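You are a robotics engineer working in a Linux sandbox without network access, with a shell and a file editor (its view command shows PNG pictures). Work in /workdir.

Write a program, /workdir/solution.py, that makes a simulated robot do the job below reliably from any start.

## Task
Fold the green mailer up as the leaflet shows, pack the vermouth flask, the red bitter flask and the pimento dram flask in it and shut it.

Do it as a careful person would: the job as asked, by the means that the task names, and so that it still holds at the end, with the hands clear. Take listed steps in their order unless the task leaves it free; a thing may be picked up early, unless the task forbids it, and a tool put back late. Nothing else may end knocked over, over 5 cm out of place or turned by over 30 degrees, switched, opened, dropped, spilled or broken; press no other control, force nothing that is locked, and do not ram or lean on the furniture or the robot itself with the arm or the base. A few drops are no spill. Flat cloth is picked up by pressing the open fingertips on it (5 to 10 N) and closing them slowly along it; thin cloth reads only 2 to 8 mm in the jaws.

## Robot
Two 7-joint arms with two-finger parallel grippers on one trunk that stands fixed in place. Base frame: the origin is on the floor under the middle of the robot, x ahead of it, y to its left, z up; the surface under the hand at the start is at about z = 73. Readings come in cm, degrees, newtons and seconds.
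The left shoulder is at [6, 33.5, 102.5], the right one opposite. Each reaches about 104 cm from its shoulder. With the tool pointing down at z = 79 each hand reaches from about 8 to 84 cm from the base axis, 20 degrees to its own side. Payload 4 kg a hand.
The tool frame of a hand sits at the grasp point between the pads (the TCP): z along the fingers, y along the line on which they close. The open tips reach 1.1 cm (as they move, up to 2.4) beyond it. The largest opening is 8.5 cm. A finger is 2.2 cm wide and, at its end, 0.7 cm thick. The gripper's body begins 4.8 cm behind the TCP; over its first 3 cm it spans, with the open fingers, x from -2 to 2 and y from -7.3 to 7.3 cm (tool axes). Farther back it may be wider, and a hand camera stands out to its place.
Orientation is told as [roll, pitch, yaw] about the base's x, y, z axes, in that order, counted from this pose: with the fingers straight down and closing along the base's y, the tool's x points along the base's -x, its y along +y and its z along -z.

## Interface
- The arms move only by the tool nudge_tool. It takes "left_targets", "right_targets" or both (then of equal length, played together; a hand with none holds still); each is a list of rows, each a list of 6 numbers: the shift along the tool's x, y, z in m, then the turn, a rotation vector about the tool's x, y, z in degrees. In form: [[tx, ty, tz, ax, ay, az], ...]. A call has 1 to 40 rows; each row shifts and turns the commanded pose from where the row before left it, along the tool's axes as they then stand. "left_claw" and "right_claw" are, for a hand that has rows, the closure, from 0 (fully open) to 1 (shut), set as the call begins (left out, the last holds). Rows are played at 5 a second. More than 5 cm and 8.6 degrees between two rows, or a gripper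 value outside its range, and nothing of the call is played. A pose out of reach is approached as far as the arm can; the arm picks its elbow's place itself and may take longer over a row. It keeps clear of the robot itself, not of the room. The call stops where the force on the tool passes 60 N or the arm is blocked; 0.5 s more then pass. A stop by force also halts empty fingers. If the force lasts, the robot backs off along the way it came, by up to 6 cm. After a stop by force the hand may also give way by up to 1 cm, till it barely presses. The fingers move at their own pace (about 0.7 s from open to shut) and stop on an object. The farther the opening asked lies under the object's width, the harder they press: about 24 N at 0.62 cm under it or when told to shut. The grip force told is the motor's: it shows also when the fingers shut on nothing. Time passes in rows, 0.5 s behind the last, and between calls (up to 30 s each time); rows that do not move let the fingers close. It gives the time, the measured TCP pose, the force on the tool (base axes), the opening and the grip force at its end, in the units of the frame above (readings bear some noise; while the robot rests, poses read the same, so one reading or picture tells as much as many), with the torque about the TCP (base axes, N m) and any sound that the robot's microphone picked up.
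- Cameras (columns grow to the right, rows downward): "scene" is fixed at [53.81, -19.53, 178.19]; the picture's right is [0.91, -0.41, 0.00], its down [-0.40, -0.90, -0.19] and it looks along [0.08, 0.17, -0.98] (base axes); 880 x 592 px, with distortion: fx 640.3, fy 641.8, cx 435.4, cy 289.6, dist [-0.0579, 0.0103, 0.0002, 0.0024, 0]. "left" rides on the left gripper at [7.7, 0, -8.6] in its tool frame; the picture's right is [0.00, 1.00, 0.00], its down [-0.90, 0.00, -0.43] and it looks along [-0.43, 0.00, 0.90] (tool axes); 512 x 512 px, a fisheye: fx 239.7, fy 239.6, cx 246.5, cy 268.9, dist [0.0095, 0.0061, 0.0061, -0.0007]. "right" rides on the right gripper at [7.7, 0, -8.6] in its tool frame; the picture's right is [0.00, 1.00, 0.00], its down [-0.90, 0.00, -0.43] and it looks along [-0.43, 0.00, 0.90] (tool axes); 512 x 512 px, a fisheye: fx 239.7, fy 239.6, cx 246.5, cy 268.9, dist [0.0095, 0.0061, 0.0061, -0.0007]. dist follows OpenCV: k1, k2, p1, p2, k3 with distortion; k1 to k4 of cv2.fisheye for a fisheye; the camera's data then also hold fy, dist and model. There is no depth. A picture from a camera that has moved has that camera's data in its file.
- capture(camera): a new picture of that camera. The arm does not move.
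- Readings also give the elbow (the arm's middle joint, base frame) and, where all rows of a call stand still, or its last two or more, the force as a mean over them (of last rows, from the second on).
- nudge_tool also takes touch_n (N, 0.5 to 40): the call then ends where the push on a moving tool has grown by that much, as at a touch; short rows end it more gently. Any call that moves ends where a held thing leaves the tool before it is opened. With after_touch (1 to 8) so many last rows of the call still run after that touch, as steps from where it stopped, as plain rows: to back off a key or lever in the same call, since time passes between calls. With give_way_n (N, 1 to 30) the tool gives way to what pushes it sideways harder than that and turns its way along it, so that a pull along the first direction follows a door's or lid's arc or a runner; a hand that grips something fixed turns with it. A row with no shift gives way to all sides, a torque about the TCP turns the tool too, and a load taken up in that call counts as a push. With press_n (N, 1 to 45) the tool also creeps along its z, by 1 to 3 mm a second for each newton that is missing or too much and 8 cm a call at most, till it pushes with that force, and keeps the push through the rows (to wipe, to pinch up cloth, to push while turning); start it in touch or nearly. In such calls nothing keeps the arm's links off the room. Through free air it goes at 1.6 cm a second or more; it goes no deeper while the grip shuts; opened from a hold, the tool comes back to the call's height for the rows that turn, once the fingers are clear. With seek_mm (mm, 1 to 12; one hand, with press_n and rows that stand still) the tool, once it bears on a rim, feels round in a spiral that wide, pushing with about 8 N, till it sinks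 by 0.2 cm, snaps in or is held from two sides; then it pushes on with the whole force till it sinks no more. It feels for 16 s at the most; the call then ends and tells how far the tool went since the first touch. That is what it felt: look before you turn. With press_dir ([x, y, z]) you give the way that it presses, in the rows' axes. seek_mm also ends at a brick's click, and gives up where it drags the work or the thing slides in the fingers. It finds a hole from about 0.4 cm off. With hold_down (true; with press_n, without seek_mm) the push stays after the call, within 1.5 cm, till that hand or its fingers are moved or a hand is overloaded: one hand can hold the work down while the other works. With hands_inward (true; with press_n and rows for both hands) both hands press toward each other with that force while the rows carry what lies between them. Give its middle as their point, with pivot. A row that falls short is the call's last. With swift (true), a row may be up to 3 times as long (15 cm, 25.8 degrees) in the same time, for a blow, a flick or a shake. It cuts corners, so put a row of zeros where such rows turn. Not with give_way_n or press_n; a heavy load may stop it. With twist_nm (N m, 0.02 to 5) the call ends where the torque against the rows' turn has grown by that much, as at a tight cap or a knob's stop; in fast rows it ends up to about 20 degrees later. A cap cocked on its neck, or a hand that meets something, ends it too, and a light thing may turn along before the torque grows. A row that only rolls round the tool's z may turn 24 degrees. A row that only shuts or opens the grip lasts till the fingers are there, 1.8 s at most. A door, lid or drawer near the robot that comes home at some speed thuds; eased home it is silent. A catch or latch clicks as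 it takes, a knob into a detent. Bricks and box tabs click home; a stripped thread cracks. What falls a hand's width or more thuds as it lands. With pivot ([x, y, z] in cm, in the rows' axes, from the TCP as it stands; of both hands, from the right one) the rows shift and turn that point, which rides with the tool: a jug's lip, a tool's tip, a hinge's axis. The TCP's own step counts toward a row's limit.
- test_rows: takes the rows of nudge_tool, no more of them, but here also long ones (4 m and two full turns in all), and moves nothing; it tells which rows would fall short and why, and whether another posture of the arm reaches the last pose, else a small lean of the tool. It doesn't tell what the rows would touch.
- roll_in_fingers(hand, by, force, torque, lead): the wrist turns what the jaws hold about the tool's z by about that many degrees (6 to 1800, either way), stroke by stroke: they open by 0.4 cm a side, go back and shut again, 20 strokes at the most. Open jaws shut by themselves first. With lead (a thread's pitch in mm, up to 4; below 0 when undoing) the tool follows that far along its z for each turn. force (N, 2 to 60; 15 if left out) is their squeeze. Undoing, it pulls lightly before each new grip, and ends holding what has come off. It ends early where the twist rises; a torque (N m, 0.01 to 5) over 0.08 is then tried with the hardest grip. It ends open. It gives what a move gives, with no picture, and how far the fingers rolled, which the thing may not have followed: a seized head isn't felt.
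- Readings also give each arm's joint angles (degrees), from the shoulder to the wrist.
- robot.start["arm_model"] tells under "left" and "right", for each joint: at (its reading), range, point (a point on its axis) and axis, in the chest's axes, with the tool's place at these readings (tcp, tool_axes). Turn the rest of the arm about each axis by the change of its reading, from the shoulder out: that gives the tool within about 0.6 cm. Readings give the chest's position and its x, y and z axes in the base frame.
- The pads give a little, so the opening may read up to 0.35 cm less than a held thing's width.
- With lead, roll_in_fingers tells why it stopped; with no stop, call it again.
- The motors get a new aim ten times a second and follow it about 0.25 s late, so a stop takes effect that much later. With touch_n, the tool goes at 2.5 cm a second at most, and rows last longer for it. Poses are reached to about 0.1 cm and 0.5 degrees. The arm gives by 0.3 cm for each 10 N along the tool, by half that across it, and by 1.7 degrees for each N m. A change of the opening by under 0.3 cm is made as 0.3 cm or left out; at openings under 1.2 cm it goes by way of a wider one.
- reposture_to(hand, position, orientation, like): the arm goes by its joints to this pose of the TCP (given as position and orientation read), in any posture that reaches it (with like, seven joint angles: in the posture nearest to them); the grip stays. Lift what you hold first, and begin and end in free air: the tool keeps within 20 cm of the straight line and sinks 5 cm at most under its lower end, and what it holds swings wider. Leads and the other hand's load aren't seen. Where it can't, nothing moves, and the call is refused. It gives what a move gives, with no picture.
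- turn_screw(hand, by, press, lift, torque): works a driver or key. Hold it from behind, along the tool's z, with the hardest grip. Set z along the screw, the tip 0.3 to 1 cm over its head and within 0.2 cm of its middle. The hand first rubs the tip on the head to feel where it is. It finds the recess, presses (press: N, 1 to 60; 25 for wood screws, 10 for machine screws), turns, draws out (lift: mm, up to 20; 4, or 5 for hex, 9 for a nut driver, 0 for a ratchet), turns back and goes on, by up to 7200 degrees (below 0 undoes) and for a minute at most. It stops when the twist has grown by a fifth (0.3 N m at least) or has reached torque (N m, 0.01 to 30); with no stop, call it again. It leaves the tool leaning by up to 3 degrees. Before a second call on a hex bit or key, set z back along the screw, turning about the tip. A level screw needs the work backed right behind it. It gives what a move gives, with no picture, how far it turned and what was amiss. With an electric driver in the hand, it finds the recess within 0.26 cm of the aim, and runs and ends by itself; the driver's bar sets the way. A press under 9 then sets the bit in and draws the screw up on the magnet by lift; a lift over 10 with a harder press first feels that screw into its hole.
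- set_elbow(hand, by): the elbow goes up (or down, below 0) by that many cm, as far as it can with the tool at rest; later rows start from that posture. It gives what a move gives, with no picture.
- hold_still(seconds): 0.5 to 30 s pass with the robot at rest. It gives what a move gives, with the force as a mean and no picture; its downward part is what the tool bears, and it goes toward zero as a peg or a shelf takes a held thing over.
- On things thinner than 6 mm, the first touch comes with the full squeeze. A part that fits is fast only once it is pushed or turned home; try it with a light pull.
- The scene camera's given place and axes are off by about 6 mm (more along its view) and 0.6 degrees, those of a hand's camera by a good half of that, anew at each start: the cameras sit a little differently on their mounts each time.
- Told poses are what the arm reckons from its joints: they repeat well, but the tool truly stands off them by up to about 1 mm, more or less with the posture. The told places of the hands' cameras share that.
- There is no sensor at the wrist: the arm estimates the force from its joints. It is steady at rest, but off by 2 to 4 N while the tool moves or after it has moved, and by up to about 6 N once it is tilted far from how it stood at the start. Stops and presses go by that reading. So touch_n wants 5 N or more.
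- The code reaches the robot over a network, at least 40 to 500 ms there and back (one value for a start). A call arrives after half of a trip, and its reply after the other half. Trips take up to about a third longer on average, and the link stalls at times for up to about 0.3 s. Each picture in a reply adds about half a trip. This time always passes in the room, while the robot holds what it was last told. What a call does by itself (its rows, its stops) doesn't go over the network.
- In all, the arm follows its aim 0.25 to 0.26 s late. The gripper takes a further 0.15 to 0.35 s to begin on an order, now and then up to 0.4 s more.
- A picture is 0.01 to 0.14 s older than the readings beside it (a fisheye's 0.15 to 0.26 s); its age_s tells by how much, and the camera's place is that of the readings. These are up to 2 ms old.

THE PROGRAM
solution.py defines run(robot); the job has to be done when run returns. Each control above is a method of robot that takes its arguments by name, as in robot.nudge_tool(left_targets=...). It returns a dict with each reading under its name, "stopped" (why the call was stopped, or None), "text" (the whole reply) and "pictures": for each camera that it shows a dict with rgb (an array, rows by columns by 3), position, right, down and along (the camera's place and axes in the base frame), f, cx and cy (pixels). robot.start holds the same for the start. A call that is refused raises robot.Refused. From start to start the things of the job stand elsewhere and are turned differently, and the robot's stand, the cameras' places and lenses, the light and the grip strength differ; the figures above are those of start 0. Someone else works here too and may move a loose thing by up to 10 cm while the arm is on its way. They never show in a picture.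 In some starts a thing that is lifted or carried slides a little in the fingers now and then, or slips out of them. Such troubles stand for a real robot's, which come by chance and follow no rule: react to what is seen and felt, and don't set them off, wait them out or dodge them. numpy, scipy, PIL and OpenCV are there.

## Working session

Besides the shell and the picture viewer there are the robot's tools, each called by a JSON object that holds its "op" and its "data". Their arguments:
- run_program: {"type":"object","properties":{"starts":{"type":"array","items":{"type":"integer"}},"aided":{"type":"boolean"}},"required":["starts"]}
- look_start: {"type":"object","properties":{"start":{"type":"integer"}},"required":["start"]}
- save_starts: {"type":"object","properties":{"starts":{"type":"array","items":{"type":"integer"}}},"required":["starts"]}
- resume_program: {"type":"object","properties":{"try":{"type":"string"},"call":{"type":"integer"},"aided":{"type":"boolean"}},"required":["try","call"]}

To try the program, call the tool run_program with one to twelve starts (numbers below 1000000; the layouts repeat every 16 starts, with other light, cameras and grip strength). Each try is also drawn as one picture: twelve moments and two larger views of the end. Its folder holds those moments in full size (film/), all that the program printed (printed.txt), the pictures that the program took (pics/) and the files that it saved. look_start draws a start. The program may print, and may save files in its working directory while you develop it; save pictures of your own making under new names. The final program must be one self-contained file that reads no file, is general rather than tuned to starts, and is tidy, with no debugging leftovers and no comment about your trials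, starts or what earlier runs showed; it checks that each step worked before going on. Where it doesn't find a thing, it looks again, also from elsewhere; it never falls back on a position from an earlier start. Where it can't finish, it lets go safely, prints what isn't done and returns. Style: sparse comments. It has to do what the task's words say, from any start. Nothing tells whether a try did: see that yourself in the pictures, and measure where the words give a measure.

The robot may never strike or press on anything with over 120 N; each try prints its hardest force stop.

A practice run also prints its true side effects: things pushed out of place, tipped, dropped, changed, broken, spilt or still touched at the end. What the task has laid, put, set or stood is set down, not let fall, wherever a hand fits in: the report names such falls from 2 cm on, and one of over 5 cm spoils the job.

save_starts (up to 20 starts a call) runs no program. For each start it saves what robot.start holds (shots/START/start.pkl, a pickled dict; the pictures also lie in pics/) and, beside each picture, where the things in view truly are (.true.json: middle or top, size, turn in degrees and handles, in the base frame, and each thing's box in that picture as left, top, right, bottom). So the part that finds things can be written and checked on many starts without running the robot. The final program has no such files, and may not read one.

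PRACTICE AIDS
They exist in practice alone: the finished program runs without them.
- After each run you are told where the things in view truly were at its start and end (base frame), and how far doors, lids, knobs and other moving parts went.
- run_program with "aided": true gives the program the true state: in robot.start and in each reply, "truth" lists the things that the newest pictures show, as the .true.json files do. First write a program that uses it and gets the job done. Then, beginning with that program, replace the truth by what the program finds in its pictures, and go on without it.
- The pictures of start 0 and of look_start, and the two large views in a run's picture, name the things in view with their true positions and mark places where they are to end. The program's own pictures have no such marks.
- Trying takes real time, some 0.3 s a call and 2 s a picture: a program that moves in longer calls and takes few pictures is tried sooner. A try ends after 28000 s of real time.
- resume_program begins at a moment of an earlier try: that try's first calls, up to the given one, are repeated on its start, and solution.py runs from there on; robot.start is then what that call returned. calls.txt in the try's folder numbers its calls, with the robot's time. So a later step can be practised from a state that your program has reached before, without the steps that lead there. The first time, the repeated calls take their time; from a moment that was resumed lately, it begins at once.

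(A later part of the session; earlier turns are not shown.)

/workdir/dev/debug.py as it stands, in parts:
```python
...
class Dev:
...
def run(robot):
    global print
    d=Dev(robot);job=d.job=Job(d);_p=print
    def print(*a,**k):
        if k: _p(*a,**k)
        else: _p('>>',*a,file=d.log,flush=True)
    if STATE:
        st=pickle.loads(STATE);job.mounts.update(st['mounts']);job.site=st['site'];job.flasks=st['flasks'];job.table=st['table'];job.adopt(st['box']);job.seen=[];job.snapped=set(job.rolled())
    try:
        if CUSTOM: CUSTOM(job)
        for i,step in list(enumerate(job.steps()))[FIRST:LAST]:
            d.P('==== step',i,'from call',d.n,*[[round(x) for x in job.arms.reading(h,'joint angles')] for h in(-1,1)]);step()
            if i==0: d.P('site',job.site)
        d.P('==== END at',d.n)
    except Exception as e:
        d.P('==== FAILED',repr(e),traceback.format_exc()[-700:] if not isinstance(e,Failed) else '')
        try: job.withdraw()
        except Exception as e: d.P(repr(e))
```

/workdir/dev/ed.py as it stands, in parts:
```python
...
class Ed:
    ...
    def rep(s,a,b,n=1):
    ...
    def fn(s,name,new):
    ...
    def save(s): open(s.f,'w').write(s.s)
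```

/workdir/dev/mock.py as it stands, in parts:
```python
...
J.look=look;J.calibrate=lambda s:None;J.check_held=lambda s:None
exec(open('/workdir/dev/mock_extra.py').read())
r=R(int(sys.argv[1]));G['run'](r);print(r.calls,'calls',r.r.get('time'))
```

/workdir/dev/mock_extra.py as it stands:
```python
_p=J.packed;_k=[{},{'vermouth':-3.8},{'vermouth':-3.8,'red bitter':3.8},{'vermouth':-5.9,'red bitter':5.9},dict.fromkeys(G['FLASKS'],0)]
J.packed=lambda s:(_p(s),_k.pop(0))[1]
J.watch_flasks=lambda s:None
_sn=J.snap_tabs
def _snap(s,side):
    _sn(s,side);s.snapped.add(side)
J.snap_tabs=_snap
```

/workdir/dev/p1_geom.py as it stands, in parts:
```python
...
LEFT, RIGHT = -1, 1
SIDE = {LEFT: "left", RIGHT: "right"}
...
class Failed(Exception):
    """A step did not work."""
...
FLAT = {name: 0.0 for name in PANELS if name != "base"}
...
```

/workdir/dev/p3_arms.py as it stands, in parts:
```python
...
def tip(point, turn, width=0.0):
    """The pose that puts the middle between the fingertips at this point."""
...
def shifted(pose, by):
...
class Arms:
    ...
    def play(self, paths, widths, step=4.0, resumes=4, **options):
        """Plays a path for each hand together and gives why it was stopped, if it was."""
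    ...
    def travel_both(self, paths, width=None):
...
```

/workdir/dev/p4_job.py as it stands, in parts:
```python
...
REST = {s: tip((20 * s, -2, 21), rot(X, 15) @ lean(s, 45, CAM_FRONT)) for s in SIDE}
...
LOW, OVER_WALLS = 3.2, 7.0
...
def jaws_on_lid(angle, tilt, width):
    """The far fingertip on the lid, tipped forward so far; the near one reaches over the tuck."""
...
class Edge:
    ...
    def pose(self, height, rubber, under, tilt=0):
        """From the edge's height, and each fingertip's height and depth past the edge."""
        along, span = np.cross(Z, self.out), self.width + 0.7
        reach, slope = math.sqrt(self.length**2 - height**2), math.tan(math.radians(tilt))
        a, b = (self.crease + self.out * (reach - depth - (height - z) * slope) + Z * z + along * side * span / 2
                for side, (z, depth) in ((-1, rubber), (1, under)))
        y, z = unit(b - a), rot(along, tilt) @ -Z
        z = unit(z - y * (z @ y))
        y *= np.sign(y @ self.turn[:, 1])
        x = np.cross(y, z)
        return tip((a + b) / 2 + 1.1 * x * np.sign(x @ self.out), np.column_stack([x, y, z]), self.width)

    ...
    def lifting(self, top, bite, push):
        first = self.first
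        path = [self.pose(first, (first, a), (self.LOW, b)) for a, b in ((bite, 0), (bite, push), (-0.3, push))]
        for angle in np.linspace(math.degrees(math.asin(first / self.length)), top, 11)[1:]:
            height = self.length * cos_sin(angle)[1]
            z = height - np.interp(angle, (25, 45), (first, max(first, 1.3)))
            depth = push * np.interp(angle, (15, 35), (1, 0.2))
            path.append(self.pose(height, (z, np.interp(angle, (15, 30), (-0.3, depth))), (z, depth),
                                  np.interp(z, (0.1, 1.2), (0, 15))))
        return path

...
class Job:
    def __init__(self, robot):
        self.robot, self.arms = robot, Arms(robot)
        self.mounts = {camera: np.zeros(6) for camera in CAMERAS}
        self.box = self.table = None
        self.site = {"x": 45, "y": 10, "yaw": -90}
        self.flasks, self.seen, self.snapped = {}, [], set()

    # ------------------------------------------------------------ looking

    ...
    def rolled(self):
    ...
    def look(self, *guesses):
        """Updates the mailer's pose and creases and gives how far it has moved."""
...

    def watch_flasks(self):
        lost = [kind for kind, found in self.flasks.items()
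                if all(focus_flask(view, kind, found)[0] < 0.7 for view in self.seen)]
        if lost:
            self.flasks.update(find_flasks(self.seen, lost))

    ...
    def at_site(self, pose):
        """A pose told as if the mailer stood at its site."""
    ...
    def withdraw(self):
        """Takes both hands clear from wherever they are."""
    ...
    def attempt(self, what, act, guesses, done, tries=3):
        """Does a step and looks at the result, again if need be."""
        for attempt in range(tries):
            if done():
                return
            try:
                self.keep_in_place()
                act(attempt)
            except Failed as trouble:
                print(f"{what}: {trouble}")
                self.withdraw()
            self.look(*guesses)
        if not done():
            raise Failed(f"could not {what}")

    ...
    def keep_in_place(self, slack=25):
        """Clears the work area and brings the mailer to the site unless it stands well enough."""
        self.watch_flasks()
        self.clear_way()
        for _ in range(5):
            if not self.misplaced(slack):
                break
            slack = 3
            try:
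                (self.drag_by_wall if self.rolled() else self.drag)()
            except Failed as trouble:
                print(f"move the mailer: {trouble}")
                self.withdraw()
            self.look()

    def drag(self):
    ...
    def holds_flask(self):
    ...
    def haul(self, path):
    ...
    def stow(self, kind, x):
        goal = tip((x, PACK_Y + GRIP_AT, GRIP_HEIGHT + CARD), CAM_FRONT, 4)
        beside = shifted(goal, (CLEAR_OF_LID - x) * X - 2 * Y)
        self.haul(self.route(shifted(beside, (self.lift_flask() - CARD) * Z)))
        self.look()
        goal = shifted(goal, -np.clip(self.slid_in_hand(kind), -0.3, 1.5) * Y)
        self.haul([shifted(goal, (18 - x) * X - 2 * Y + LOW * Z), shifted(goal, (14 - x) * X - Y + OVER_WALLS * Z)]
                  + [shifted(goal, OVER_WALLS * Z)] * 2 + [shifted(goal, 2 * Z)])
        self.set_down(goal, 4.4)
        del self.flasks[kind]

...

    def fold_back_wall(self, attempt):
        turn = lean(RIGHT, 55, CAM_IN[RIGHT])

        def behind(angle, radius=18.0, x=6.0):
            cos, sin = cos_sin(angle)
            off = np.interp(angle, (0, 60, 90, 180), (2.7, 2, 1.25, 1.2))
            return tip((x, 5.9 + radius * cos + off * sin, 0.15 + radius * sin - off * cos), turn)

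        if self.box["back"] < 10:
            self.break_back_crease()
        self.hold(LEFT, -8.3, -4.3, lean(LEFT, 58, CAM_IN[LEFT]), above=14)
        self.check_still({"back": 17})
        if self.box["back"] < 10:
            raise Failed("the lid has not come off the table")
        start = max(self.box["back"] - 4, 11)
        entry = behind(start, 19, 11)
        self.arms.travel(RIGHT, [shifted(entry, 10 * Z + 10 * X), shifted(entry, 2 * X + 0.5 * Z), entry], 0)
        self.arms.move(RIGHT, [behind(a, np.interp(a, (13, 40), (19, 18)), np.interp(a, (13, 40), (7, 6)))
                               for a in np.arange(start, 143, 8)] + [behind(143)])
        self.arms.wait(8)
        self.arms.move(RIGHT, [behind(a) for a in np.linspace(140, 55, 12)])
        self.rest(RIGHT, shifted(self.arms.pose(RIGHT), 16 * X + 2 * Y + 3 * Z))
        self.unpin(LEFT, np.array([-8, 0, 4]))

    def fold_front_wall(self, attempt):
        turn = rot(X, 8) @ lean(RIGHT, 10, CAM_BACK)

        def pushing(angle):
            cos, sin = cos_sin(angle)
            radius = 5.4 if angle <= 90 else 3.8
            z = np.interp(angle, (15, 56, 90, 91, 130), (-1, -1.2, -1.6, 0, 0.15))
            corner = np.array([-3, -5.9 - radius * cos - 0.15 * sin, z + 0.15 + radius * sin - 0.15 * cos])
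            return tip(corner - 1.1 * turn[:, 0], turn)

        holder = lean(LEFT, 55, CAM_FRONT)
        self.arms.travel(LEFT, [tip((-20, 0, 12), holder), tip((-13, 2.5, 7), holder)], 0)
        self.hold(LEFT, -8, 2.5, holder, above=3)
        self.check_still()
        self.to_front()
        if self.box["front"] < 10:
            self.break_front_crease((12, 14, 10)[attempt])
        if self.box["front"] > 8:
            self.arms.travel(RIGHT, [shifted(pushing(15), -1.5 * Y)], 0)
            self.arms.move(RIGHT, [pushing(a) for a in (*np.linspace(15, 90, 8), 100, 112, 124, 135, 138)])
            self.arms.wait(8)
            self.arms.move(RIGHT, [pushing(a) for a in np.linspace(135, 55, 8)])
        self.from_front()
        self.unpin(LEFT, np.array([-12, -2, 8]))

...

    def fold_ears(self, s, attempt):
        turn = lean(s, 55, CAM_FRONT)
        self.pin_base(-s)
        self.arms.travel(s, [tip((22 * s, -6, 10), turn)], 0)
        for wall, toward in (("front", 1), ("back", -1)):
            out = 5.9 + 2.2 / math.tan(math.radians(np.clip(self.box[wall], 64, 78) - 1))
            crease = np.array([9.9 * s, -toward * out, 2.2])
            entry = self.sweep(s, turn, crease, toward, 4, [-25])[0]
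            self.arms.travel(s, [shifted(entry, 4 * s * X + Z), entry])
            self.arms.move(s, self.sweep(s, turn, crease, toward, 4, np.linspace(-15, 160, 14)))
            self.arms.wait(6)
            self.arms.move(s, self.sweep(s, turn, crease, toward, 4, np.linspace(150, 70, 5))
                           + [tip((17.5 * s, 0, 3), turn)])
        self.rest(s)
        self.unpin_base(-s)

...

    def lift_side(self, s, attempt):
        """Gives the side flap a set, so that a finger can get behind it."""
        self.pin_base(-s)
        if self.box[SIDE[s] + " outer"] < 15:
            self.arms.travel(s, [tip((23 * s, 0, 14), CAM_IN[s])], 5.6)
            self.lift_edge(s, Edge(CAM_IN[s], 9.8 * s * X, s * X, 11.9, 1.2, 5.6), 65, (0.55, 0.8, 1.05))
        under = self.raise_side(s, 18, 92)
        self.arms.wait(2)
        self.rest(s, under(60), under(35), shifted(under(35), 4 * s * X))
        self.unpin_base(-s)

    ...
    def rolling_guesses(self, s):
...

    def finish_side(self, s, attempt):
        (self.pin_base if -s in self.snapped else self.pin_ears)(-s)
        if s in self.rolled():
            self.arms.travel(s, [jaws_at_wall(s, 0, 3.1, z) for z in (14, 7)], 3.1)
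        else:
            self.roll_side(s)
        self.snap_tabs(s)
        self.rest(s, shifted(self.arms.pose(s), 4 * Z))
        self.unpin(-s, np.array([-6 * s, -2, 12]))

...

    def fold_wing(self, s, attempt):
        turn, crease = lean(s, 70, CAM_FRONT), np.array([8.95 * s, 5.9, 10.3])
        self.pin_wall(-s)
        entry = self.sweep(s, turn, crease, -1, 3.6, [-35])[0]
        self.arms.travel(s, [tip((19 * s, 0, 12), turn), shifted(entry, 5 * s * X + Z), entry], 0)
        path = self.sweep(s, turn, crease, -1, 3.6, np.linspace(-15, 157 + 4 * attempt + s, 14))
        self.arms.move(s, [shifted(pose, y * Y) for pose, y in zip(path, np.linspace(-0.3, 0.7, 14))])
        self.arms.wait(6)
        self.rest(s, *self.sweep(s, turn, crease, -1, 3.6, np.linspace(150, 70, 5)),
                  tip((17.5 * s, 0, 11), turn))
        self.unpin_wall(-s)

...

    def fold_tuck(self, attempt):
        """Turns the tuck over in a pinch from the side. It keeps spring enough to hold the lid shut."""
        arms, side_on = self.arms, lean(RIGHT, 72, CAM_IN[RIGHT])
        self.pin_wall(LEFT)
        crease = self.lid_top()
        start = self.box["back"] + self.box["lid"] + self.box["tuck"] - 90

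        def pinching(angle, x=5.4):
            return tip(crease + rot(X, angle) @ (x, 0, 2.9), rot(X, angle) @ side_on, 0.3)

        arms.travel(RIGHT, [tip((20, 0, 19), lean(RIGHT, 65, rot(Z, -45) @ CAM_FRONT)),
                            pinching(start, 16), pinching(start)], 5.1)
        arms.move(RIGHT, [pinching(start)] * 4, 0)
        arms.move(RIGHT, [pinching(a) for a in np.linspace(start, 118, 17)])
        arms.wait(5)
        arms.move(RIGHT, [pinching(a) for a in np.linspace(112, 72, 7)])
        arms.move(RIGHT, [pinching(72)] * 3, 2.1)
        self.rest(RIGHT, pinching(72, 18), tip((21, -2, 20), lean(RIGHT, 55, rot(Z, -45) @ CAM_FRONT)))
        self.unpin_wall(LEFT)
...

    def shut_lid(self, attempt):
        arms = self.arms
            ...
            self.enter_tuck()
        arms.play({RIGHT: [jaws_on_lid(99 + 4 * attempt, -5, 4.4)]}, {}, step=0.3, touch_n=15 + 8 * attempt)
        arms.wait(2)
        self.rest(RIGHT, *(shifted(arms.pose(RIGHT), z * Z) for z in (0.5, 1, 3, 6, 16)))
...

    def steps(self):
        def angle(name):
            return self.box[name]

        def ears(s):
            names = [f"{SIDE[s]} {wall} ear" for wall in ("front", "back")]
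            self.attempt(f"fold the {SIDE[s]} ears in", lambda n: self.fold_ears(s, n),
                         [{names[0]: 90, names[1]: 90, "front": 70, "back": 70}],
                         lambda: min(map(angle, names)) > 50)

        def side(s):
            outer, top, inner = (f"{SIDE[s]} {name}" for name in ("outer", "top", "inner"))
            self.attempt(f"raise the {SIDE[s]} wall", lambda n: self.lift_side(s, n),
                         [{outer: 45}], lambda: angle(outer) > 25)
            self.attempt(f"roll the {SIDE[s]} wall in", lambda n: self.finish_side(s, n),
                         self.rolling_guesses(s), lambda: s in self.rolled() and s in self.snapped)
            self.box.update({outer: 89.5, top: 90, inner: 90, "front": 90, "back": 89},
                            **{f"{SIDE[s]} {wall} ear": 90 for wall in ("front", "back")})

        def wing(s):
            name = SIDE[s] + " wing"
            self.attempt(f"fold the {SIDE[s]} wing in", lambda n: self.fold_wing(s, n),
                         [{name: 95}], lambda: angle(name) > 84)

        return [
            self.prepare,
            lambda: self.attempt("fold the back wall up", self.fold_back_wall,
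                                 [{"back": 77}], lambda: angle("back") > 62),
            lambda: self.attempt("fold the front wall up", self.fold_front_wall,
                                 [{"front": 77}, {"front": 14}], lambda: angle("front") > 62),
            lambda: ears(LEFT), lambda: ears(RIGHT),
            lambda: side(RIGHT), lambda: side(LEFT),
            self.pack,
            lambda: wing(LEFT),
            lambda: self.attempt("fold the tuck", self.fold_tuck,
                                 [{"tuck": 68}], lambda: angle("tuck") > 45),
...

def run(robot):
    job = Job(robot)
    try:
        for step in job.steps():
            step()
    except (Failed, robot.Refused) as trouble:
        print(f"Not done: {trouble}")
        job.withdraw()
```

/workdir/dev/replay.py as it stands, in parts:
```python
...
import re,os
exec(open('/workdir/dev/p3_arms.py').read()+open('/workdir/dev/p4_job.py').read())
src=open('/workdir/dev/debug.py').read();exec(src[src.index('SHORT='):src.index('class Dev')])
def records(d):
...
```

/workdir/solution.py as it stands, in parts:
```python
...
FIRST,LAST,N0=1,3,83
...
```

```bash
cd /workdir/dev; cat > /tmp/e.py <<'EOF'
import sys; sys.path.insert(0,'/workdir/dev')
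from ed import Ed
e=Ed('p4_job.py')
e.rep('''        self.flasks, self.seen, self.snapped = {}, [], set()
''','''        self.flasks, self.seen, self.snapped = {}, [], set()
        self.repeat = 0
''')
e.rep('''    def watch_flasks(self):''','''    def look_round(self, *guesses):
        """Looks with the hands at rest, and from elsewhere if the mailer is not made out."""
        for place in (None, (27, -6, 27), (24, 6, 31)):
            if place:
                self.arms.travel_both({s: [self.at_site(tip(np.multiply(place, (s, 1, 1)), REST[s][1]))] * 2
                                       for s in SIDE})
                guesses += ({name: self.box[name] for name in FLAT},)
            try:
                self.look(*guesses)
                break
            except Failed as trouble:
                print(trouble)
        else:
            raise Failed("the mailer is lost from sight")
        if place:
            self.arms.travel_both({s: [self.at_site(REST[s])] * 2 for s in SIDE})

    def watch_flasks(self):''')
e.fn('attempt','''
    def give_up(self):
        """Lowers a held flask till it bears, and takes the hands clear."""
        if self.holds_flask():
            pose = self.arms.pose(RIGHT)
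            self.arms.play({RIGHT: [shifted(pose, -pose[0][2] * Z)]}, {}, step=0.4, resumes=0, touch_n=8)
        self.withdraw()

    def attempt(self, act, guesses, done):
        """Does a step and looks at the result, again if need be."""
        for self.repeat in range(3):
            if done():
                return
            try:
                self.keep_in_place()
                act()
            except Failed as trouble:
                print(trouble)
                self.withdraw()
            self.look_round(*guesses)
        if not done():
            raise Failed("the card does not stay as folded")
''')
e.rep('''                print(f"move the mailer: {trouble}")
                self.withdraw()
            self.look()''','''                print(trouble)
                self.withdraw()
            self.look_round()''')
e.rep('''                self.withdraw()
                self.look()
        raise Failed(f"could not move''','''                self.withdraw()
                self.look_round()
        raise Failed(f"could not move''')
e.rep('''        self.look()
        self.keep_in_place(3)''','''        self.look_round()
        self.keep_in_place(3)''')
for n in ('fold_back_wall','fold_front_wall','fold_tuck','shut_lid'):
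    e.rep(f'def {n}(self, attempt):',f'def {n}(self):')
for n in ('fold_ears','lift_side','finish_side','fold_wing'):
    e.rep(f'def {n}(self, s, attempt):',f'def {n}(self, s):')
e.rep('(12, 14, 10)[attempt]','(12, 14, 10)[self.repeat]')
e.rep('157 + 4 * attempt + s','157 + 4 * self.repeat + s')
e.rep('''        arms.play({RIGHT: [jaws_on_lid(99 + 4 * attempt, -5, 4.4)]}, {}, step=0.3, touch_n=15 + 8 * attempt)
''','''        arms.play({RIGHT: [jaws_on_lid(99 + 4 * self.repeat, -5, 4.4)]}, {},
                  step=0.3, touch_n=15 + 8 * self.repeat)
''')
e.fn('steps','''
    def steps(self):
        """What is to be done, by name and in order."""
        def fold(name, act, least, *guesses):
            return lambda: self.attempt(act, guesses, lambda: self.box[name] > least)

        def ears(s):
            names = [f"{SIDE[s]} {wall} ear" for wall in ("front", "back")]
            self.attempt(lambda: self.fold_ears(s), [{names[0]: 90, names[1]: 90, "front": 70, "back": 70}],
                         lambda: min(self.box[name] for name in names) > 50)

        def side(s):
            outer, top, inner = (f"{SIDE[s]} {name}" for name in ("outer", "top", "inner"))
            self.attempt(lambda: self.lift_side(s), [{outer: 45}], lambda: self.box[outer] > 25)
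            self.attempt(lambda: self.finish_side(s), self.rolling_guesses(s),
                         lambda: s in self.rolled() and s in self.snapped)
            self.box.update({outer: 89.5, top: 90, inner: 90, "front": 90, "back": 89},
                            **{f"{SIDE[s]} {wall} ear": 90 for wall in ("front", "back")})

        return {
            "lay the blank ready": self.prepare,
            "fold the back wall up": fold("back", self.fold_back_wall, 62, {"back": 77}),
            "fold the front wall up": fold("front", self.fold_front_wall, 62, {"front": 77}, {"front": 14}),
            "fold the left ears in": lambda: ears(LEFT),
            "fold the right ears in": lambda: ears(RIGHT),
            "roll the right wall in": lambda: side(RIGHT),
            "roll the left wall in": lambda: side(LEFT),
            "pack the flasks": self.pack,
            "fold the left wing in": fold("left wing", lambda: self.fold_wing(LEFT), 84, {"left wing": 95}),
            "fold the tuck": fold("tuck", self.fold_tuck, 45, {"tuck": 68}),
            "fold the right wing in": fold("right wing", lambda: self.fold_wing(RIGHT), 84, {"right wing": 95}),
            "shut the lid": lambda: self.attempt(
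                self.shut_lid, [{"lid": 90, "tuck": 90}, {"lid": 50, "tuck": 70}], self.is_shut),
        }
''')
i=e.s.index('def run(robot):')
e.s=e.s[:i]+'''def run(robot):
    job = Job(robot)
    steps = job.steps()
    try:
        for name in list(steps):
            steps[name]()
            del steps[name]
    except Exception as trouble:
        print(f"Stopped, as {trouble}. Not done: {', '.join(steps)}.")
        try:
            job.give_up()
        except (Failed, robot.Refused) as refusal:
            print(f"The hands are not clear: {refusal}")
'''
e.rep('''        self.haul([shifted(goal, (18 - x) * X - 2 * Y + LOW * Z), shifted(goal, (14 - x) * X - Y + OVER_WALLS * Z)]
                  + [shifted(goal, OVER_WALLS * Z)] * 2 + [shifted(goal, 2 * Z)])
''','''        offsets = [(18 - x, -2, LOW), (14 - x, -1, OVER_WALLS), *[(0, 0, OVER_WALLS)] * 2, (0, 0, 2)]
        self.haul([shifted(goal, offset) for offset in offsets])
''')
e.rep('''        a, b = (self.crease + self.out * (reach - depth - (height - z) * slope) + Z * z + along * side * span / 2
                for side, (z, depth) in ((-1, rubber), (1, under)))
''','''        a, b = (self.crease + self.out * (reach - depth - (height - z) * slope) + Z * z + along * side
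                for side, (z, depth) in ((-span / 2, rubber), (span / 2, under)))
''')
e.rep('''        path = [self.pose(first, (first, a), (self.LOW, b)) for a, b in ((bite, 0), (bite, push), (-0.3, push))]
''','''        path = [self.pose(first, (first, rubber), (self.LOW, under))
                for rubber, under in ((bite, 0), (bite, push), (-0.3, push))]
''')
e.rep('''            "fold the right wing in": fold("right wing", lambda: self.fold_wing(RIGHT), 84, {"right wing": 95}),
''','''            "fold the right wing in": wing(RIGHT),
''').rep('''fold("left wing", lambda: self.fold_wing(LEFT), 84, {"left wing": 95}),''','wing(LEFT),')
e.rep('''        def ears(s):
''','''        def wing(s):
            return fold(SIDE[s] + " wing", lambda: self.fold_wing(s), 84, {SIDE[s] + " wing": 95})

        def ears(s):
''')
e.save()
d=Ed('debug.py');d.rep("list(enumerate(job.steps()))[FIRST:LAST]","list(enumerate(job.steps().values()))[FIRST:LAST]").save()
EOF
python3 /tmp/e.py; grep -n "attempt" p4_job.py; awk 'length>110{print FILENAME": "FNR": "length}' p?_*.py; cat mock.py | head -50
```

```text
291:    def attempt(self, act, guesses, done):
898:            return lambda: self.attempt(act, guesses, lambda: self.box[name] > least)
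905:            self.attempt(lambda: self.fold_ears(s), [{names[0]: 90, names[1]: 90, "front": 70, "back": 70}],
910:            self.attempt(lambda: self.lift_side(s), [{outer: 45}], lambda: self.box[outer] > 25)
911:            self.attempt(lambda: self.finish_side(s), self.rolling_guesses(s),
928:            "shut the lid": lambda: self.attempt(
# plumbing check without the simulator
import sys,pickle,numpy as np,os
from scipy.spatial.transform import Rotation as Ro
os.chdir('/tmp');G={};exec(open('/workdir/solution.py').read(),G)
class R:
    class Refused(Exception): pass
    def __init__(s,k):
        s.start=pickle.load(open(f'/workdir/shots/{k}/start.pkl','rb'));s.r=dict(s.start);s.r.update(stopped=None,text='');s.rows=0;s.calls=0
    def nudge_tool(s,**k):
        r=s.r=dict(s.r);s.calls+=1
        for h in('left','right'):
            if h+'_targets' not in k: continue
            T=Ro.from_euler('xyz',r[h+'_orientation'],degrees=True).as_matrix()@np.diag([-1,1,-1.]);p=np.array(r[h+'_position'],float)
            assert 1<=len(k[h+'_targets'])<=40
            for row in k[h+'_targets']:
                assert np.linalg.norm(row[:3])<=.05 and np.linalg.norm(row[3:])<=8.6,row
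                p=p+T@row[:3]*100;T=T@Ro.from_rotvec(row[3:],degrees=True).as_matrix()
            r[h+'_position']=list(p);r[h+'_orientation']=list(Ro.from_matrix(T@np.diag([-1,1,-1.])).as_euler('xyz',degrees=True))
            if h+'_claw' in k: assert 0<=k[h+'_claw']<=1; r[h+'_gripper_width']=8.5*(1-k[h+'_claw'])
        s.rows+=len(k[h+'_targets'] if h+'_targets' in k else k['left_targets']);r['time']=s.rows/5+s.calls*.8
        return r
    def reposture_to(s,hand,position,orientation,like): s.r={**s.r,hand+'_position':position,hand+'_orientation':orientation,hand+'_joint angles':like};return s.r
    def hold_still(s,seconds): s.rows+=5*seconds;return s.r
    def capture(s,camera): return {**s.r,'pictures':s.start['pictures']}
J=G['Job']
def look(self,*g):
    if g: self.adopt({**self.box,**g[0]})
    return 0
J.look=look;J.calibrate=lambda s:None;J.check_held=lambda s:None
exec(open('/workdir/dev/mock_extra.py').read())
r=R(int(sys.argv[1]));G['run'](r);print(r.calls,'calls',r.r.get('time'))
```

```bash
cd /workdir/dev; python3 - <<'EOF'
from ed import Ed
Ed('p4_job.py').rep('''        for self.repeat in range(3):
            if done():
                return
''','''        for repeat in range(3):
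            if done():
                return
            self.repeat = repeat
''').save()
EOF
cd ..; dev/build.py final; python3 dev/mock.py 1 2>&1 | tail -5; dev/build.py 0 99
```

```text
1510 lines
  c *= np.true_divide(1, fact)
numpy/lib/_function_base_impl.py:2914: RuntimeWarning: invalid value encountered in multiply
  c *= np.true_divide(1, fact)
Stopped, as invalid index to scalar variable.. Not done: shut the lid.
315 calls 758.2
1603 lines
```

{"op": "run_program", "data": {"starts": [16,24,25,30,19,31,27,20,21,26,28,23], "aided": true}}

```text
start 16: the program ran to its end; ended at 764 s after 450 calls; force stops 0; side effects: none; picture: runs/051_start16/film.png
truly, at the start (base frame, cm): green mailer middle [53.8, 22.7, 73.1], turned -71.0 degrees; vermouth flask middle [59.7, -15.2, 74.1], turned 76.0 degrees; green mailer inside top [54.1, 22.8, 73.3], turned -71.0 degrees; red bitter flask middle [53.7, -26.9, 74.1], turned 41.0 degrees; pimento dram flask middle [73.1, -22.5, 74.1], turned 26.0 degrees; green mailer front wall middle [45.6, 19.9, 73.1], turned to 0.0 degrees (shut 90.0, open 0.0); green mailer right front ear middle [49.6, 8.5, 73.1], turned to -0.0 degrees (shut 90.0, open 0.0); green mailer right outer wall middle [57.8, 10.8, 73.1], turned to -0.0 degrees (shut 90.0, open 0.0); green mailer right wall top middle [58.8, 7.9, 73.1], turned to 0.0 degrees (shut 90.0, open 0.0); green mailer back wall middle [62.0, 25.5, 73.1], turned to -0.0 degrees (shut 90.0, open 0.0); green mailer right back ear middle [65.7, 14.0, 73.1], turned to 0.0 degrees (shut 90.0, open 0.0); green mailer right inner wall middle [59.8, 5.0, 73.1], turned to 0.0 degrees (shut 90.0, open 0.0); green mailer left front ear middle [41.8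, 31.4, 73.1], turned to -0.0 degrees (shut 90.0, open 0.0); green mailer left outer wall middle [49.7, 34.6, 73.1], turned to -0.0 degrees (shut 90.0, open 0.0); green mailer left wall top middle [48.7, 37.5, 73.1], turned to 0.0 degrees (shut 90.0, open 0.0); green mailer left back ear middle [57.9, 36.9, 73.1], turned to 0.0 degrees (shut 90.0, open 0.0)
truly, at the end (base frame, cm): green mailer left wall top middle [55.2, 15.8, 78.6], turned to 92.6 degrees (shut 90.0, open 0.0); green mailer left outer wall middle [55.3, 16.2, 75.9], turned to 89.5 degrees (shut 90.0, open 0.0); green mailer left lid wing middle [55.1, 14.9, 76.4], turned to 93.4 degrees (shut 90.0, open 0.0); green mailer left inner wall middle [55.2, 15.5, 75.9], turned to 86.7 degrees (shut 90.0, open 0.0); green mailer right wall top middle [53.4, -3.1, 78.6], turned to 92.6 degrees (shut 90.0, open 0.0); green mailer right outer wall middle [53.4, -3.5, 75.9], turned to 89.5 degrees (shut 90.0, open 0.0); green mailer right lid wing middle [53.5, -2.2, 76.4], turned to 93.6 degrees (shut 90.0, open 0.0); green mailer right inner wall middle [53.5, -2.7, 75.9], turned to 86.7 degrees (shut 90.0, open 0.0); green mailer lid middle [54.4, 6.3, 78.4], turned to 91.1 degrees (shut 90.0, open 0.0); green mailer front wall middle [48.4, 6.9, 75.9], turned to 89.2 degrees (shut 90.0, open 0.0); green mailer tuck flap middle [48.7, 6.9, 75.8], turned to 88.5 degrees (shut 90.0, open 0.0); green mailer back wall middle [60.2, 5.8, 75.9], turned to 91.2 degrees (shut 90.0, open 0.0)
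truly, parts that move: green mailer front wall turns from 90 (shut) to 0 (open) degrees: 0 at the start, 0 to 133.9 on the way, 89.2 at the end; green mailer right front ear turns from 90 (shut) to 0 (open) degrees: -0 at the start, -0 to 159.5 on the way, 89.5 at the end; green mailer right outer wall turns from 90 (shut) to 0 (open) degrees: -0 at the start, -0 to 90.6 on the way, 89.5 at the end; green mailer right wall top turns from 90 (shut) to 0 (open) degrees: 0 at the start, -0.1 to 96.5 on the way, 92.6 at the end; green mailer back wall turns from 90 (shut) to 0 (open) degrees: -0 at the start, -0 to 135.2 on the way, 91.2 at the end; green mailer right back ear turns from 90 (shut) to 0 (open) degrees: 0 at the start, -1.4 to 164.7 on the way, 90.1 at the end; green mailer right inner wall turns from 90 (shut) to 0 (open) degrees: 0 at the start, 0 to 110.2 on the way, 86.7 at the end; green mailer left front ear turns from 90 (shut) to 0 (open) degrees: -0 at the start, -0 to 152.4 on the way, 89.5 at the end

start 24: the program ran to its end; ended at 802 s after 439 calls; force stops 0; side effects: none; picture: runs/051_start24/film.png
truly, at the start (base frame, cm): green mailer middle [46.5, 9.2, 73.2], turned -126.0 degrees; vermouth flask middle [37.1, -14.1, 74.2], turned -4.0 degrees; green mailer inside top [46.8, 8.9, 73.3], turned -126.0 degrees; red bitter flask middle [60.5, -10.8, 74.4], turned -115.0 degrees; pimento dram flask middle [61.8, -21.7, 74.1], turned 57.0 degrees; green mailer left outer wall middle [53.8, 19.4, 73.2], turned to -0.0 degrees (shut 90.0, open 0.0); green mailer left front ear middle [46.6, 23.9, 73.2], turned to -0.0 degrees (shut 90.0, open 0.0); green mailer left wall top middle [55.7, 21.9, 73.2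], turned to -0.0 degrees (shut 90.0, open 0.0); green mailer left inner wall middle [57.4, 24.3, 73.2], turned to -0.0 degrees (shut 90.0, open 0.0); green mailer left back ear middle [60.5, 14.0, 73.2], turned to -0.0 degrees (shut 90.0, open 0.0); green mailer front wall middle [39.5, 14.2, 73.2], turned to -0.0 degrees (shut 90.0, open 0.0); green mailer back wall middle [53.5, 4.1, 73.2], turned to 0.0 degrees (shut 90.0, open 0.0); green mailer left lid wing middle [66.7, 7.7, 73.1], turned to 0.0 degrees (shut 90.0, open 0.0); green mailer right lid wing middle [54.2, -9.7, 73.1], turned to 0.0 degrees (shut 90.0, open 0.0); green mailer lid middle [60.3, -0.9, 73.1], turned to -0.0 degrees (shut 90.0, open 0.0); green mailer right front ear middle [32.5, 4.4, 73.2], turned to 0.0 degrees (shut 90.0, open 0.0)
truly, at the end (base frame, cm): green mailer middle [45.2, 13.0, 73.1], turned -88.0 degrees; green mailer left wall top middle [44.9, 22.6, 78.6], turned to 92.4 degrees (shut 90.0, open 0.0); green mailer right wall top middle [45.5, 3.5, 78.6], turned to 92.5 degrees (shut 90.0, open 0.0); green mailer left outer wall middle [44.9, 22.9, 75.9], turned to 89.5 degrees (shut 90.0, open 0.0); green mailer right outer wall middle [45.5, 3.2, 75.9], turned to 89.5 degrees (shut 90.0, open 0.0); green mailer left lid wing middle [44.9, 21.5, 76.4], turned to 95.4 degrees (shut 90.0, open 0.0); green mailer left inner wall middle [44.9, 22.2, 75.9], turned to 86.8 degrees (shut 90.0, open 0.0); green mailer right lid wing middle [45.5, 4.4, 76.4], turned to 91.3 degrees (shut 90.0, open 0.0); green mailer right inner wall middle [45.5, 3.9, 75.9], turned to 86.7 degrees (shut 90.0, open 0.0); green mailer lid middle [45.2, 13.0, 78.4], turned to 90.9 degrees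 (shut 90.0, open 0.0); green mailer front wall middle [39.3, 12.8, 75.9], turned to 89.0 degrees (shut 90.0, open 0.0); green mailer tuck flap middle [39.6, 12.9, 75.8], turned to 88.6 degrees (shut 90.0, open 0.0); green mailer back wall middle [51.0, 13.2, 75.9], turned to 91.4 degrees (shut 90.0, open 0.0)
truly, parts that move: green mailer left outer wall turns from 90 (shut) to 0 (open) degrees: -0 at the start, -0 to 90.5 on the way, 89.5 at the end; green mailer left front ear turns from 90 (shut) to 0 (open) degrees: -0 at the start, -0 to 154.7 on the way, 89.5 at the end; green mailer left wall top turns from 90 (shut) to 0 (open) degrees: -0 at the start, -0.1 to 99.4 on the way, 92.4 at the end; green mailer left inner wall turns from 90 (shut) to 0 (open) degrees: -0 at the start, -0 to 109.5 on the way, 86.8 at the end; green mailer left back ear turns from 90 (shut) to 0 (open) degrees: -0 at the start, -1.9 to 156.1 on the way, 89.5 at the end; green mailer front wall turns from 90 (shut) to 0 (open) degrees: -0 at the start, -0 to 133.4 on the way, 89 at the end; green mailer back wall turns from 90 (shut) to 0 (open) degrees: 0 at the start, 0 to 135.2 on the way, 91.4 at the end; green mailer left lid wing turns from 90 (shut) to 0 (open) degrees: 0 at the start, 0 to 163 on the way, 95.4 at the end

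start 25: the program ran to its end; ended at 784 s after 436 calls; force stops 0; side effects: none; picture: runs/051_start25/film.png
truly, at the start (base frame, cm): green mailer middle [34.4, 23.2, 73.2], turned -111.0 degrees; vermouth flask middle [39.1, -4.1, 74.1], turned 148.0 degrees; green mailer inside top [34.7, 23.0, 73.3], turned -111.0 degrees; red bitter flask middle [37.5, -16.7, 74.1], turned -71.0 degrees; pimento dram flask middle [25.8, -5.5, 74.1], turned -36.0 degrees; green mailer left back ear middle [46.7, 31.4, 73.2], turned to -0.0 degrees (shut 90.0, open 0.0); green mailer left lid wing middle [54.4, 27.0, 73.1], turned to 0.0 degrees (shut 90.0, open 0.0); green mailer left inner wall middle [41.1, 40.6, 73.2], turned to 0.0 degrees (shut 90.0, open 0.0); green mailer left wall top middle [40.0, 37.8, 73.2], turned to -0.0 degrees (shut 90.0, open 0.0); green mailer left outer wall middle [38.9, 34.9, 73.2], turned to 0.0 degrees (shut 90.0, open 0.0); green mailer right back ear middle [38.0, 8.8, 73.2], turned to -0.0 degrees (shut 90.0, open 0.0); green mailer right inner wall middle [27.7, 5.7, 73.2], turned to 0.0 degrees (shut 90.0, open 0.0); green mailer right lid wing middle [46.7, 7.0, 73.1], turned to 0.0 degrees (shut 90.0, open 0.0); green mailer right wall top middle [28.7, 8.5, 73.2], turned to -0.0 degrees (shut 90.0, open 0.0); green mailer lid middle [50.4, 17.0, 73.1], turned to 0.0 degrees (shut 90.0, open 0.0); green mailer back wall middle [42.5, 20.1, 73.2], turned to -0.1 degrees (shut 90.0, open 0.0)
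truly, at the end (base frame, cm): green mailer left wall top middle [44.0, 23.0, 78.6], turned to 93.8 degrees (shut 90.0, open 0.0); green mailer right wall top middle [44.0, 4.0, 78.6], turned to 92.6 degrees (shut 90.0, open 0.0); green mailer left outer wall middle [44.0, 23.4, 75.9], turned to 89.5 degrees (shut 90.0, open 0.0); green mailer left lid wing middle [44.0, 22.1, 76.4], turned to 94.1 degrees (shut 90.0, open 0.0); green mailer left inner wall middle [44.0, 22.7, 75.9], turned to 85.5 degrees (shut 90.0, open 0.0); green mailer right outer wall middle [44.0, 3.7, 75.9], turned to 89.5 degrees (shut 90.0, open 0.0); green mailer right lid wing middle [44.0, 4.9, 76.4], turned to 92.8 degrees (shut 90.0, open 0.0); green mailer right inner wall middle [44.0, 4.4, 75.9], turned to 86.6 degrees (shut 90.0, open 0.0); green mailer lid middle [44.0, 13.5, 78.4], turned to 91.0 degrees (shut 90.0, open 0.0); green mailer front wall middle [38.1, 13.5, 75.9], turned to 89.1 degrees (shut 90.0, open 0.0); green mailer tuck flap middle [38.4, 13.5, 75.8], turned to 88.6 degrees (shut 90.0, open 0.0); green mailer back wall middle [49.8, 13.5, 75.9], turned to 91.3 degrees (shut 90.0, open 0.0)
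truly, parts that move: green mailer left back ear turns from 90 (shut) to 0 (open) degrees: -0 at the start, -1.8 to 157.1 on the way, 89.5 at the end; green mailer left lid wing turns from 90 (shut) to 0 (open) degrees: 0 at the start, 0 to 161.3 on the way, 94.1 at the end; green mailer left inner wall turns from 90 (shut) to 0 (open) degrees: 0 at the start, 0 to 109.6 on the way, 85.5 at the end; green mailer left wall top turns from 90 (shut) to 0 (open) degrees: -0 at the start, -0.1 to 99.2 on the way, 93.8 at the end; green mailer left outer wall turns from 90 (shut) to 0 (open) degrees: 0 at the start, -0.1 to 90.5 on the way, 89.5 at the end; green mailer right back ear turns from 90 (shut) to 0 (open) degrees: -0 at the start, -1.3 to 157.1 on the way, 89.5 at the end; green mailer right inner wall turns from 90 (shut) to 0 (open) degrees: 0 at the start, 0 to 109.4 on the way, 86.6 at the end; green mailer right lid wing turns from 90 (shut) to 0 (open) degrees: 0 at the start, 0 to 158.8 on the way, 92.8 at the end

start 30: the program ran to its end; ended at 769 s after 419 calls; force stops 0; side effects: none; picture: runs/051_start30/film.png
truly, at the start (base frame, cm): green mailer middle [40.5, 25.8, 73.2], turned -119.0 degrees; vermouth flask middle [61.5, -10.5, 74.1], turned -28.0 degrees; green mailer inside top [40.9, 25.6, 73.3], turned -119.0 degrees; red bitter flask middle [38.3, 1.2, 74.1], turned 67.0 degrees; pimento dram flask middle [35.8, -20.5, 74.1], turned -5.0 degrees; green mailer left back ear middle [53.9, 32.2, 73.2], turned to -0.0 degrees (shut 90.0, open 0.0); green mailer left outer wall middle [46.7, 36.8, 73.2], turned to 0.0 degrees (shut 90.0, open 0.0); green mailer left wall top middle [48.2, 39.5, 73.2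], turned to -0.0 degrees (shut 90.0, open 0.0); green mailer left inner wall middle [49.7, 42.1, 73.2], turned to 0.0 degrees (shut 90.0, open 0.0); green mailer left lid wing middle [60.9, 26.7, 73.1], turned to 0.0 degrees (shut 90.0, open 0.0); green mailer back wall middle [48.1, 21.5, 73.2], turned to -0.1 degrees (shut 90.0, open 0.0); green mailer left front ear middle [39.0, 40.5, 73.2], turned to -0.0 degrees (shut 90.0, open 0.0); green mailer right lid wing middle [50.4, 8.0, 73.1], turned to 0.0 degrees (shut 90.0, open 0.0); green mailer lid middle [55.5, 17.4, 73.1], turned to 0.0 degrees (shut 90.0, open 0.0); green mailer front wall middle [33.0, 30.0, 73.2], turned to -0.0 degrees (shut 90.0, open 0.0); green mailer right back ear middle [42.1, 11.0, 73.2], turned to -0.0 degrees (shut 90.0, open 0.0)
truly, at the end (base frame, cm): green mailer middle [42.0, 17.4, 73.1], turned -91.0 degrees; green mailer left wall top middle [42.1, 27.0, 78.6], turned to 93.0 degrees (shut 90.0, open 0.0); green mailer right wall top middle [41.9, 7.9, 78.6], turned to 92.7 degrees (shut 90.0, open 0.0); green mailer left outer wall middle [42.1, 27.3, 75.9], turned to 89.5 degrees (shut 90.0, open 0.0); green mailer left lid wing middle [42.0, 26.0, 76.4], turned to 93.2 degrees (shut 90.0, open 0.0); green mailer left inner wall middle [42.1, 26.6, 75.9], turned to 86.3 degrees (shut 90.0, open 0.0); green mailer right outer wall middle [41.9, 7.6, 75.9], turned to 89.5 degrees (shut 90.0, open 0.0); green mailer right lid wing middle [41.9, 8.9, 76.4], turned to 93.3 degrees (shut 90.0, open 0.0); green mailer right inner wall middle [41.9, 8.3, 75.9], turned to 86.5 degrees (shut 90.0, open 0.0); green mailer lid middle [42.0, 17.4, 78.4], turned to 91.1 degrees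 (shut 90.0, open 0.0); green mailer front wall middle [36.0, 17.5, 75.9], turned to 89.2 degrees (shut 90.0, open 0.0); green mailer tuck flap middle [36.3, 17.5, 75.8], turned to 88.4 degrees (shut 90.0, open 0.0); green mailer back wall middle [47.8, 17.4, 75.9], turned to 91.2 degrees (shut 90.0, open 0.0)
truly, parts that move: green mailer left back ear turns from 90 (shut) to 0 (open) degrees: -0 at the start, -1.4 to 156.3 on the way, 89.5 at the end; green mailer left outer wall turns from 90 (shut) to 0 (open) degrees: 0 at the start, -0.1 to 90.5 on the way, 89.5 at the end; green mailer left wall top turns from 90 (shut) to 0 (open) degrees: -0 at the start, -0.1 to 99.5 on the way, 93 at the end; green mailer left inner wall turns from 90 (shut) to 0 (open) degrees: 0 at the start, 0 to 109.6 on the way, 86.3 at the end; green mailer left lid wing turns from 90 (shut) to 0 (open) degrees: 0 at the start, -0.2 to 159.7 on the way, 93.2 at the end; green mailer back wall turns from 90 (shut) to 0 (open) degrees: -0.1 at the start, -0.1 to 134.9 on the way, 91.2 at the end; green mailer left front ear turns from 90 (shut) to 0 (open) degrees: -0 at the start, -0 to 156.1 on the way, 89.5 at the end; green mailer right lid wing turns from 90 (shut) to 0 (open) degrees: 0 at the start, 0 to 159.1 on the way, 93.3 at the end

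start 19: the program ran to its end; ended at 748 s after 416 calls; force stops 0; side effects: none; picture: runs/051_start19/film.png
truly, at the start (base frame, cm): green mailer middle [36.9, 20.9, 73.1], turned -112.0 degrees; vermouth flask middle [43.8, -6.4, 74.1], turned 133.0 degrees; green mailer inside top [37.3, 20.7, 73.3], turned -112.0 degrees; red bitter flask middle [46.8, -18.0, 74.1], turned 126.0 degrees; pimento dram flask middle [59.6, -9.4, 74.1], turned -52.0 degrees; green mailer left back ear middle [49.3, 29.0, 73.1], turned to 0.0 degrees (shut 90.0, open 0.0); green mailer back wall middle [45.0, 17.7, 73.1], turned to -0.0 degrees (shut 90.0, open 0.0); green mailer left lid wing middle [57.0, 24.5, 73.1], turned to 0.0 degrees (shut 90.0, open 0.0); green mailer left outer wall middle [41.6, 32.6, 73.1], turned to -0.0 degrees (shut 90.0, open 0.0); green mailer left wall top middle [42.7, 35.5, 73.1], turned to 0.0 degrees (shut 90.0, open 0.0); green mailer lid middle [52.9, 14.6, 73.1], turned to -0.0 degrees (shut 90.0, open 0.0); green mailer left inner wall middle [43.8, 38.3, 73.1], turned to 0.0 degrees (shut 90.0, open 0.0); green mailer right lid wing middle [49.1, 4.6, 73.1], turned to 0.0 degrees (shut 90.0, open 0.0); green mailer left front ear middle [33.5, 35.3, 73.1], turned to -0.0 degrees (shut 90.0, open 0.0); green mailer tuck flap middle [60.4, 11.6, 73.1], turned to -0.0 degrees (shut 90.0, open 0.0); green mailer front wall middle [28.9, 24.1, 73.1], turned to 0.0 degrees (shut 90.0, open 0.0)
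truly, at the end (base frame, cm): green mailer left wall top middle [40.8, 27.6, 78.6], turned to 94.2 degrees (shut 90.0, open 0.0); green mailer right wall top middle [41.0, 8.5, 78.6], turned to 93.1 degrees (shut 90.0, open 0.0); green mailer left outer wall middle [40.8, 27.9, 75.9], turned to 89.5 degrees (shut 90.0, open 0.0); green mailer right outer wall middle [41.0, 8.2, 75.9], turned to 89.5 degrees (shut 90.0, open 0.0); green mailer right lid wing middle [41.0, 9.4, 76.4], turned to 91.0 degrees (shut 90.0, open 0.0); green mailer left lid wing middle [40.8, 26.6, 76.4], turned to 94.1 degrees (shut 90.0, open 0.0); green mailer left inner wall middle [40.8, 27.2, 75.9], turned to 85.0 degrees (shut 90.0, open 0.0); green mailer right inner wall middle [41.0, 8.9, 75.9], turned to 86.2 degrees (shut 90.0, open 0.0); green mailer lid middle [41.0, 18.0, 78.4], turned to 91.1 degrees (shut 90.0, open 0.0); green mailer front wall middle [35.0, 18.0, 75.9], turned to 89.2 degrees (shut 90.0, open 0.0); green mailer tuck flap middle [35.3, 18.0, 75.8], turned to 88.4 degrees (shut 90.0, open 0.0); green mailer back wall middle [46.8, 18.1, 75.9], turned to 91.2 degrees (shut 90.0, open 0.0)
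truly, parts that move: green mailer left back ear turns from 90 (shut) to 0 (open) degrees: 0 at the start, -1.7 to 155.5 on the way, 89.5 at the end; green mailer back wall turns from 90 (shut) to 0 (open) degrees: -0 at the start, -0 to 135.2 on the way, 91.2 at the end; green mailer left lid wing turns from 90 (shut) to 0 (open) degrees: 0 at the start, 0 to 160 on the way, 94.1 at the end; green mailer left outer wall turns from 90 (shut) to 0 (open) degrees: -0 at the start, -0 to 90.5 on the way, 89.5 at the end; green mailer left wall top turns from 90 (shut) to 0 (open) degrees: 0 at the start, -0.1 to 99.4 on the way, 94.2 at the end; green mailer lid turns from 90 (shut) to 0 (open) degrees: -0 at the start, -7.5 to 91.1 on the way, 91.1 at the end; green mailer left inner wall turns from 90 (shut) to 0 (open) degrees: 0 at the start, 0 to 109.4 on the way, 85 at the end; green mailer right lid wing turns from 90 (shut) to 0 (open) degrees: 0 at the start, 0 to 155.1 on the way, 91 at the end

start 31: the program ran to its end; ended at 790 s after 422 calls; force stops 0; side effects: none; picture: runs/051_start31/film.png
truly, at the start (base frame, cm): green mailer middle [35.5, 15.2, 73.1], turned -101.0 degrees; vermouth flask middle [49.9, -30.6, 74.1], turned 149.0 degrees; green mailer inside top [35.9, 15.1, 73.3], turned -101.0 degrees; red bitter flask middle [35.5, -25.7, 74.1], turned 79.0 degrees; pimento dram flask middle [39.6, -14.8, 74.1], turned -65.0 degrees; green mailer lid middle [52.3, 11.8, 73.1], turned to -0.0 degrees (shut 90.0, open 0.0); green mailer left lid wing middle [54.6, 22.3, 73.1], turned to 0.0 degrees (shut 90.0, open 0.0); green mailer back wall middle [44.0, 13.5, 73.1], turned to -0.0 degrees (shut 90.0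, open 0.0); green mailer tuck flap middle [60.3, 10.2, 73.1], turned to -0.0 degrees (shut 90.0, open 0.0); green mailer left back ear middle [46.2, 25.4, 73.1], turned to 0.0 degrees (shut 90.0, open 0.0); green mailer right lid wing middle [50.4, 1.3, 73.1], turned to 0.0 degrees (shut 90.0, open 0.0); green mailer right back ear middle [41.5, 1.6, 73.1], turned to 0.0 degrees (shut 90.0, open 0.0); green mailer left outer wall middle [38.0, 27.5, 73.1], turned to -0.0 degrees (shut 90.0, open 0.0); green mailer left wall top middle [38.6, 30.6, 73.1], turned to 0.0 degrees (shut 90.0, open 0.0); green mailer left inner wall middle [39.2, 33.5, 73.1], turned to 0.0 degrees (shut 90.0, open 0.0); leaflet middle [82.1, 12.5, 86.3], turned -88.0 degrees
truly, at the end (base frame, cm): green mailer right wall top middle [43.2, 3.2, 78.6], turned to 92.5 degrees (shut 90.0, open 0.0); green mailer left wall top middle [43.0, 22.2, 78.6], turned to 92.8 degrees (shut 90.0, open 0.0); green mailer left outer wall middle [43.0, 22.6, 75.9], turned to 89.5 degrees (shut 90.0, open 0.0); green mailer right outer wall middle [43.2, 2.9, 75.9], turned to 89.5 degrees (shut 90.0, open 0.0); green mailer right lid wing middle [43.2, 4.2, 76.4], turned to 94.6 degrees (shut 90.0, open 0.0); green mailer left lid wing middle [43.0, 21.2, 76.4], turned to 95.9 degrees (shut 90.0, open 0.0); green mailer right inner wall middle [43.2, 3.6, 75.9], turned to 86.7 degrees (shut 90.0, open 0.0); green mailer left inner wall middle [43.0, 21.9, 75.9], turned to 86.5 degrees (shut 90.0, open 0.0); green mailer lid middle [43.1, 12.7, 78.4], turned to 91.1 degrees (shut 90.0, open 0.0); green mailer front wall middle [37.2, 12.7, 75.9], turned to 89.3 degrees (shut 90.0, open 0.0); green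 mailer tuck flap middle [37.5, 12.7, 75.8], turned to 88.4 degrees (shut 90.0, open 0.0); green mailer back wall middle [48.9, 12.8, 75.9], turned to 91.2 degrees (shut 90.0, open 0.0)
truly, parts that move: green mailer lid turns from 90 (shut) to 0 (open) degrees: -0 at the start, -8.3 to 91.2 on the way, 91.1 at the end; green mailer left lid wing turns from 90 (shut) to 0 (open) degrees: 0 at the start, -0.7 to 163.6 on the way, 95.9 at the end; green mailer back wall turns from 90 (shut) to 0 (open) degrees: -0 at the start, -0 to 135.3 on the way, 91.2 at the end; green mailer tuck flap turns from 90 (shut) to 0 (open) degrees: -0 at the start, -0 to 121.2 on the way, 88.4 at the end; green mailer left back ear turns from 90 (shut) to 0 (open) degrees: 0 at the start, -2 to 160.8 on the way, 89.5 at the end; green mailer right lid wing turns from 90 (shut) to 0 (open) degrees: 0 at the start, 0 to 160.7 on the way, 94.6 at the end; green mailer right back ear turns from 90 (shut) to 0 (open) degrees: 0 at the start, -1.3 to 162.1 on the way, 89.5 at the end; green mailer left outer wall turns from 90 (shut) to 0 (open) degrees: -0 at the start, -0 to 90.5 on the way, 89.5 at the end

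start 27: the program ran to its end; ended at 695 s after 415 calls; force stops 0; side effects: none; picture: runs/051_start27/film.png
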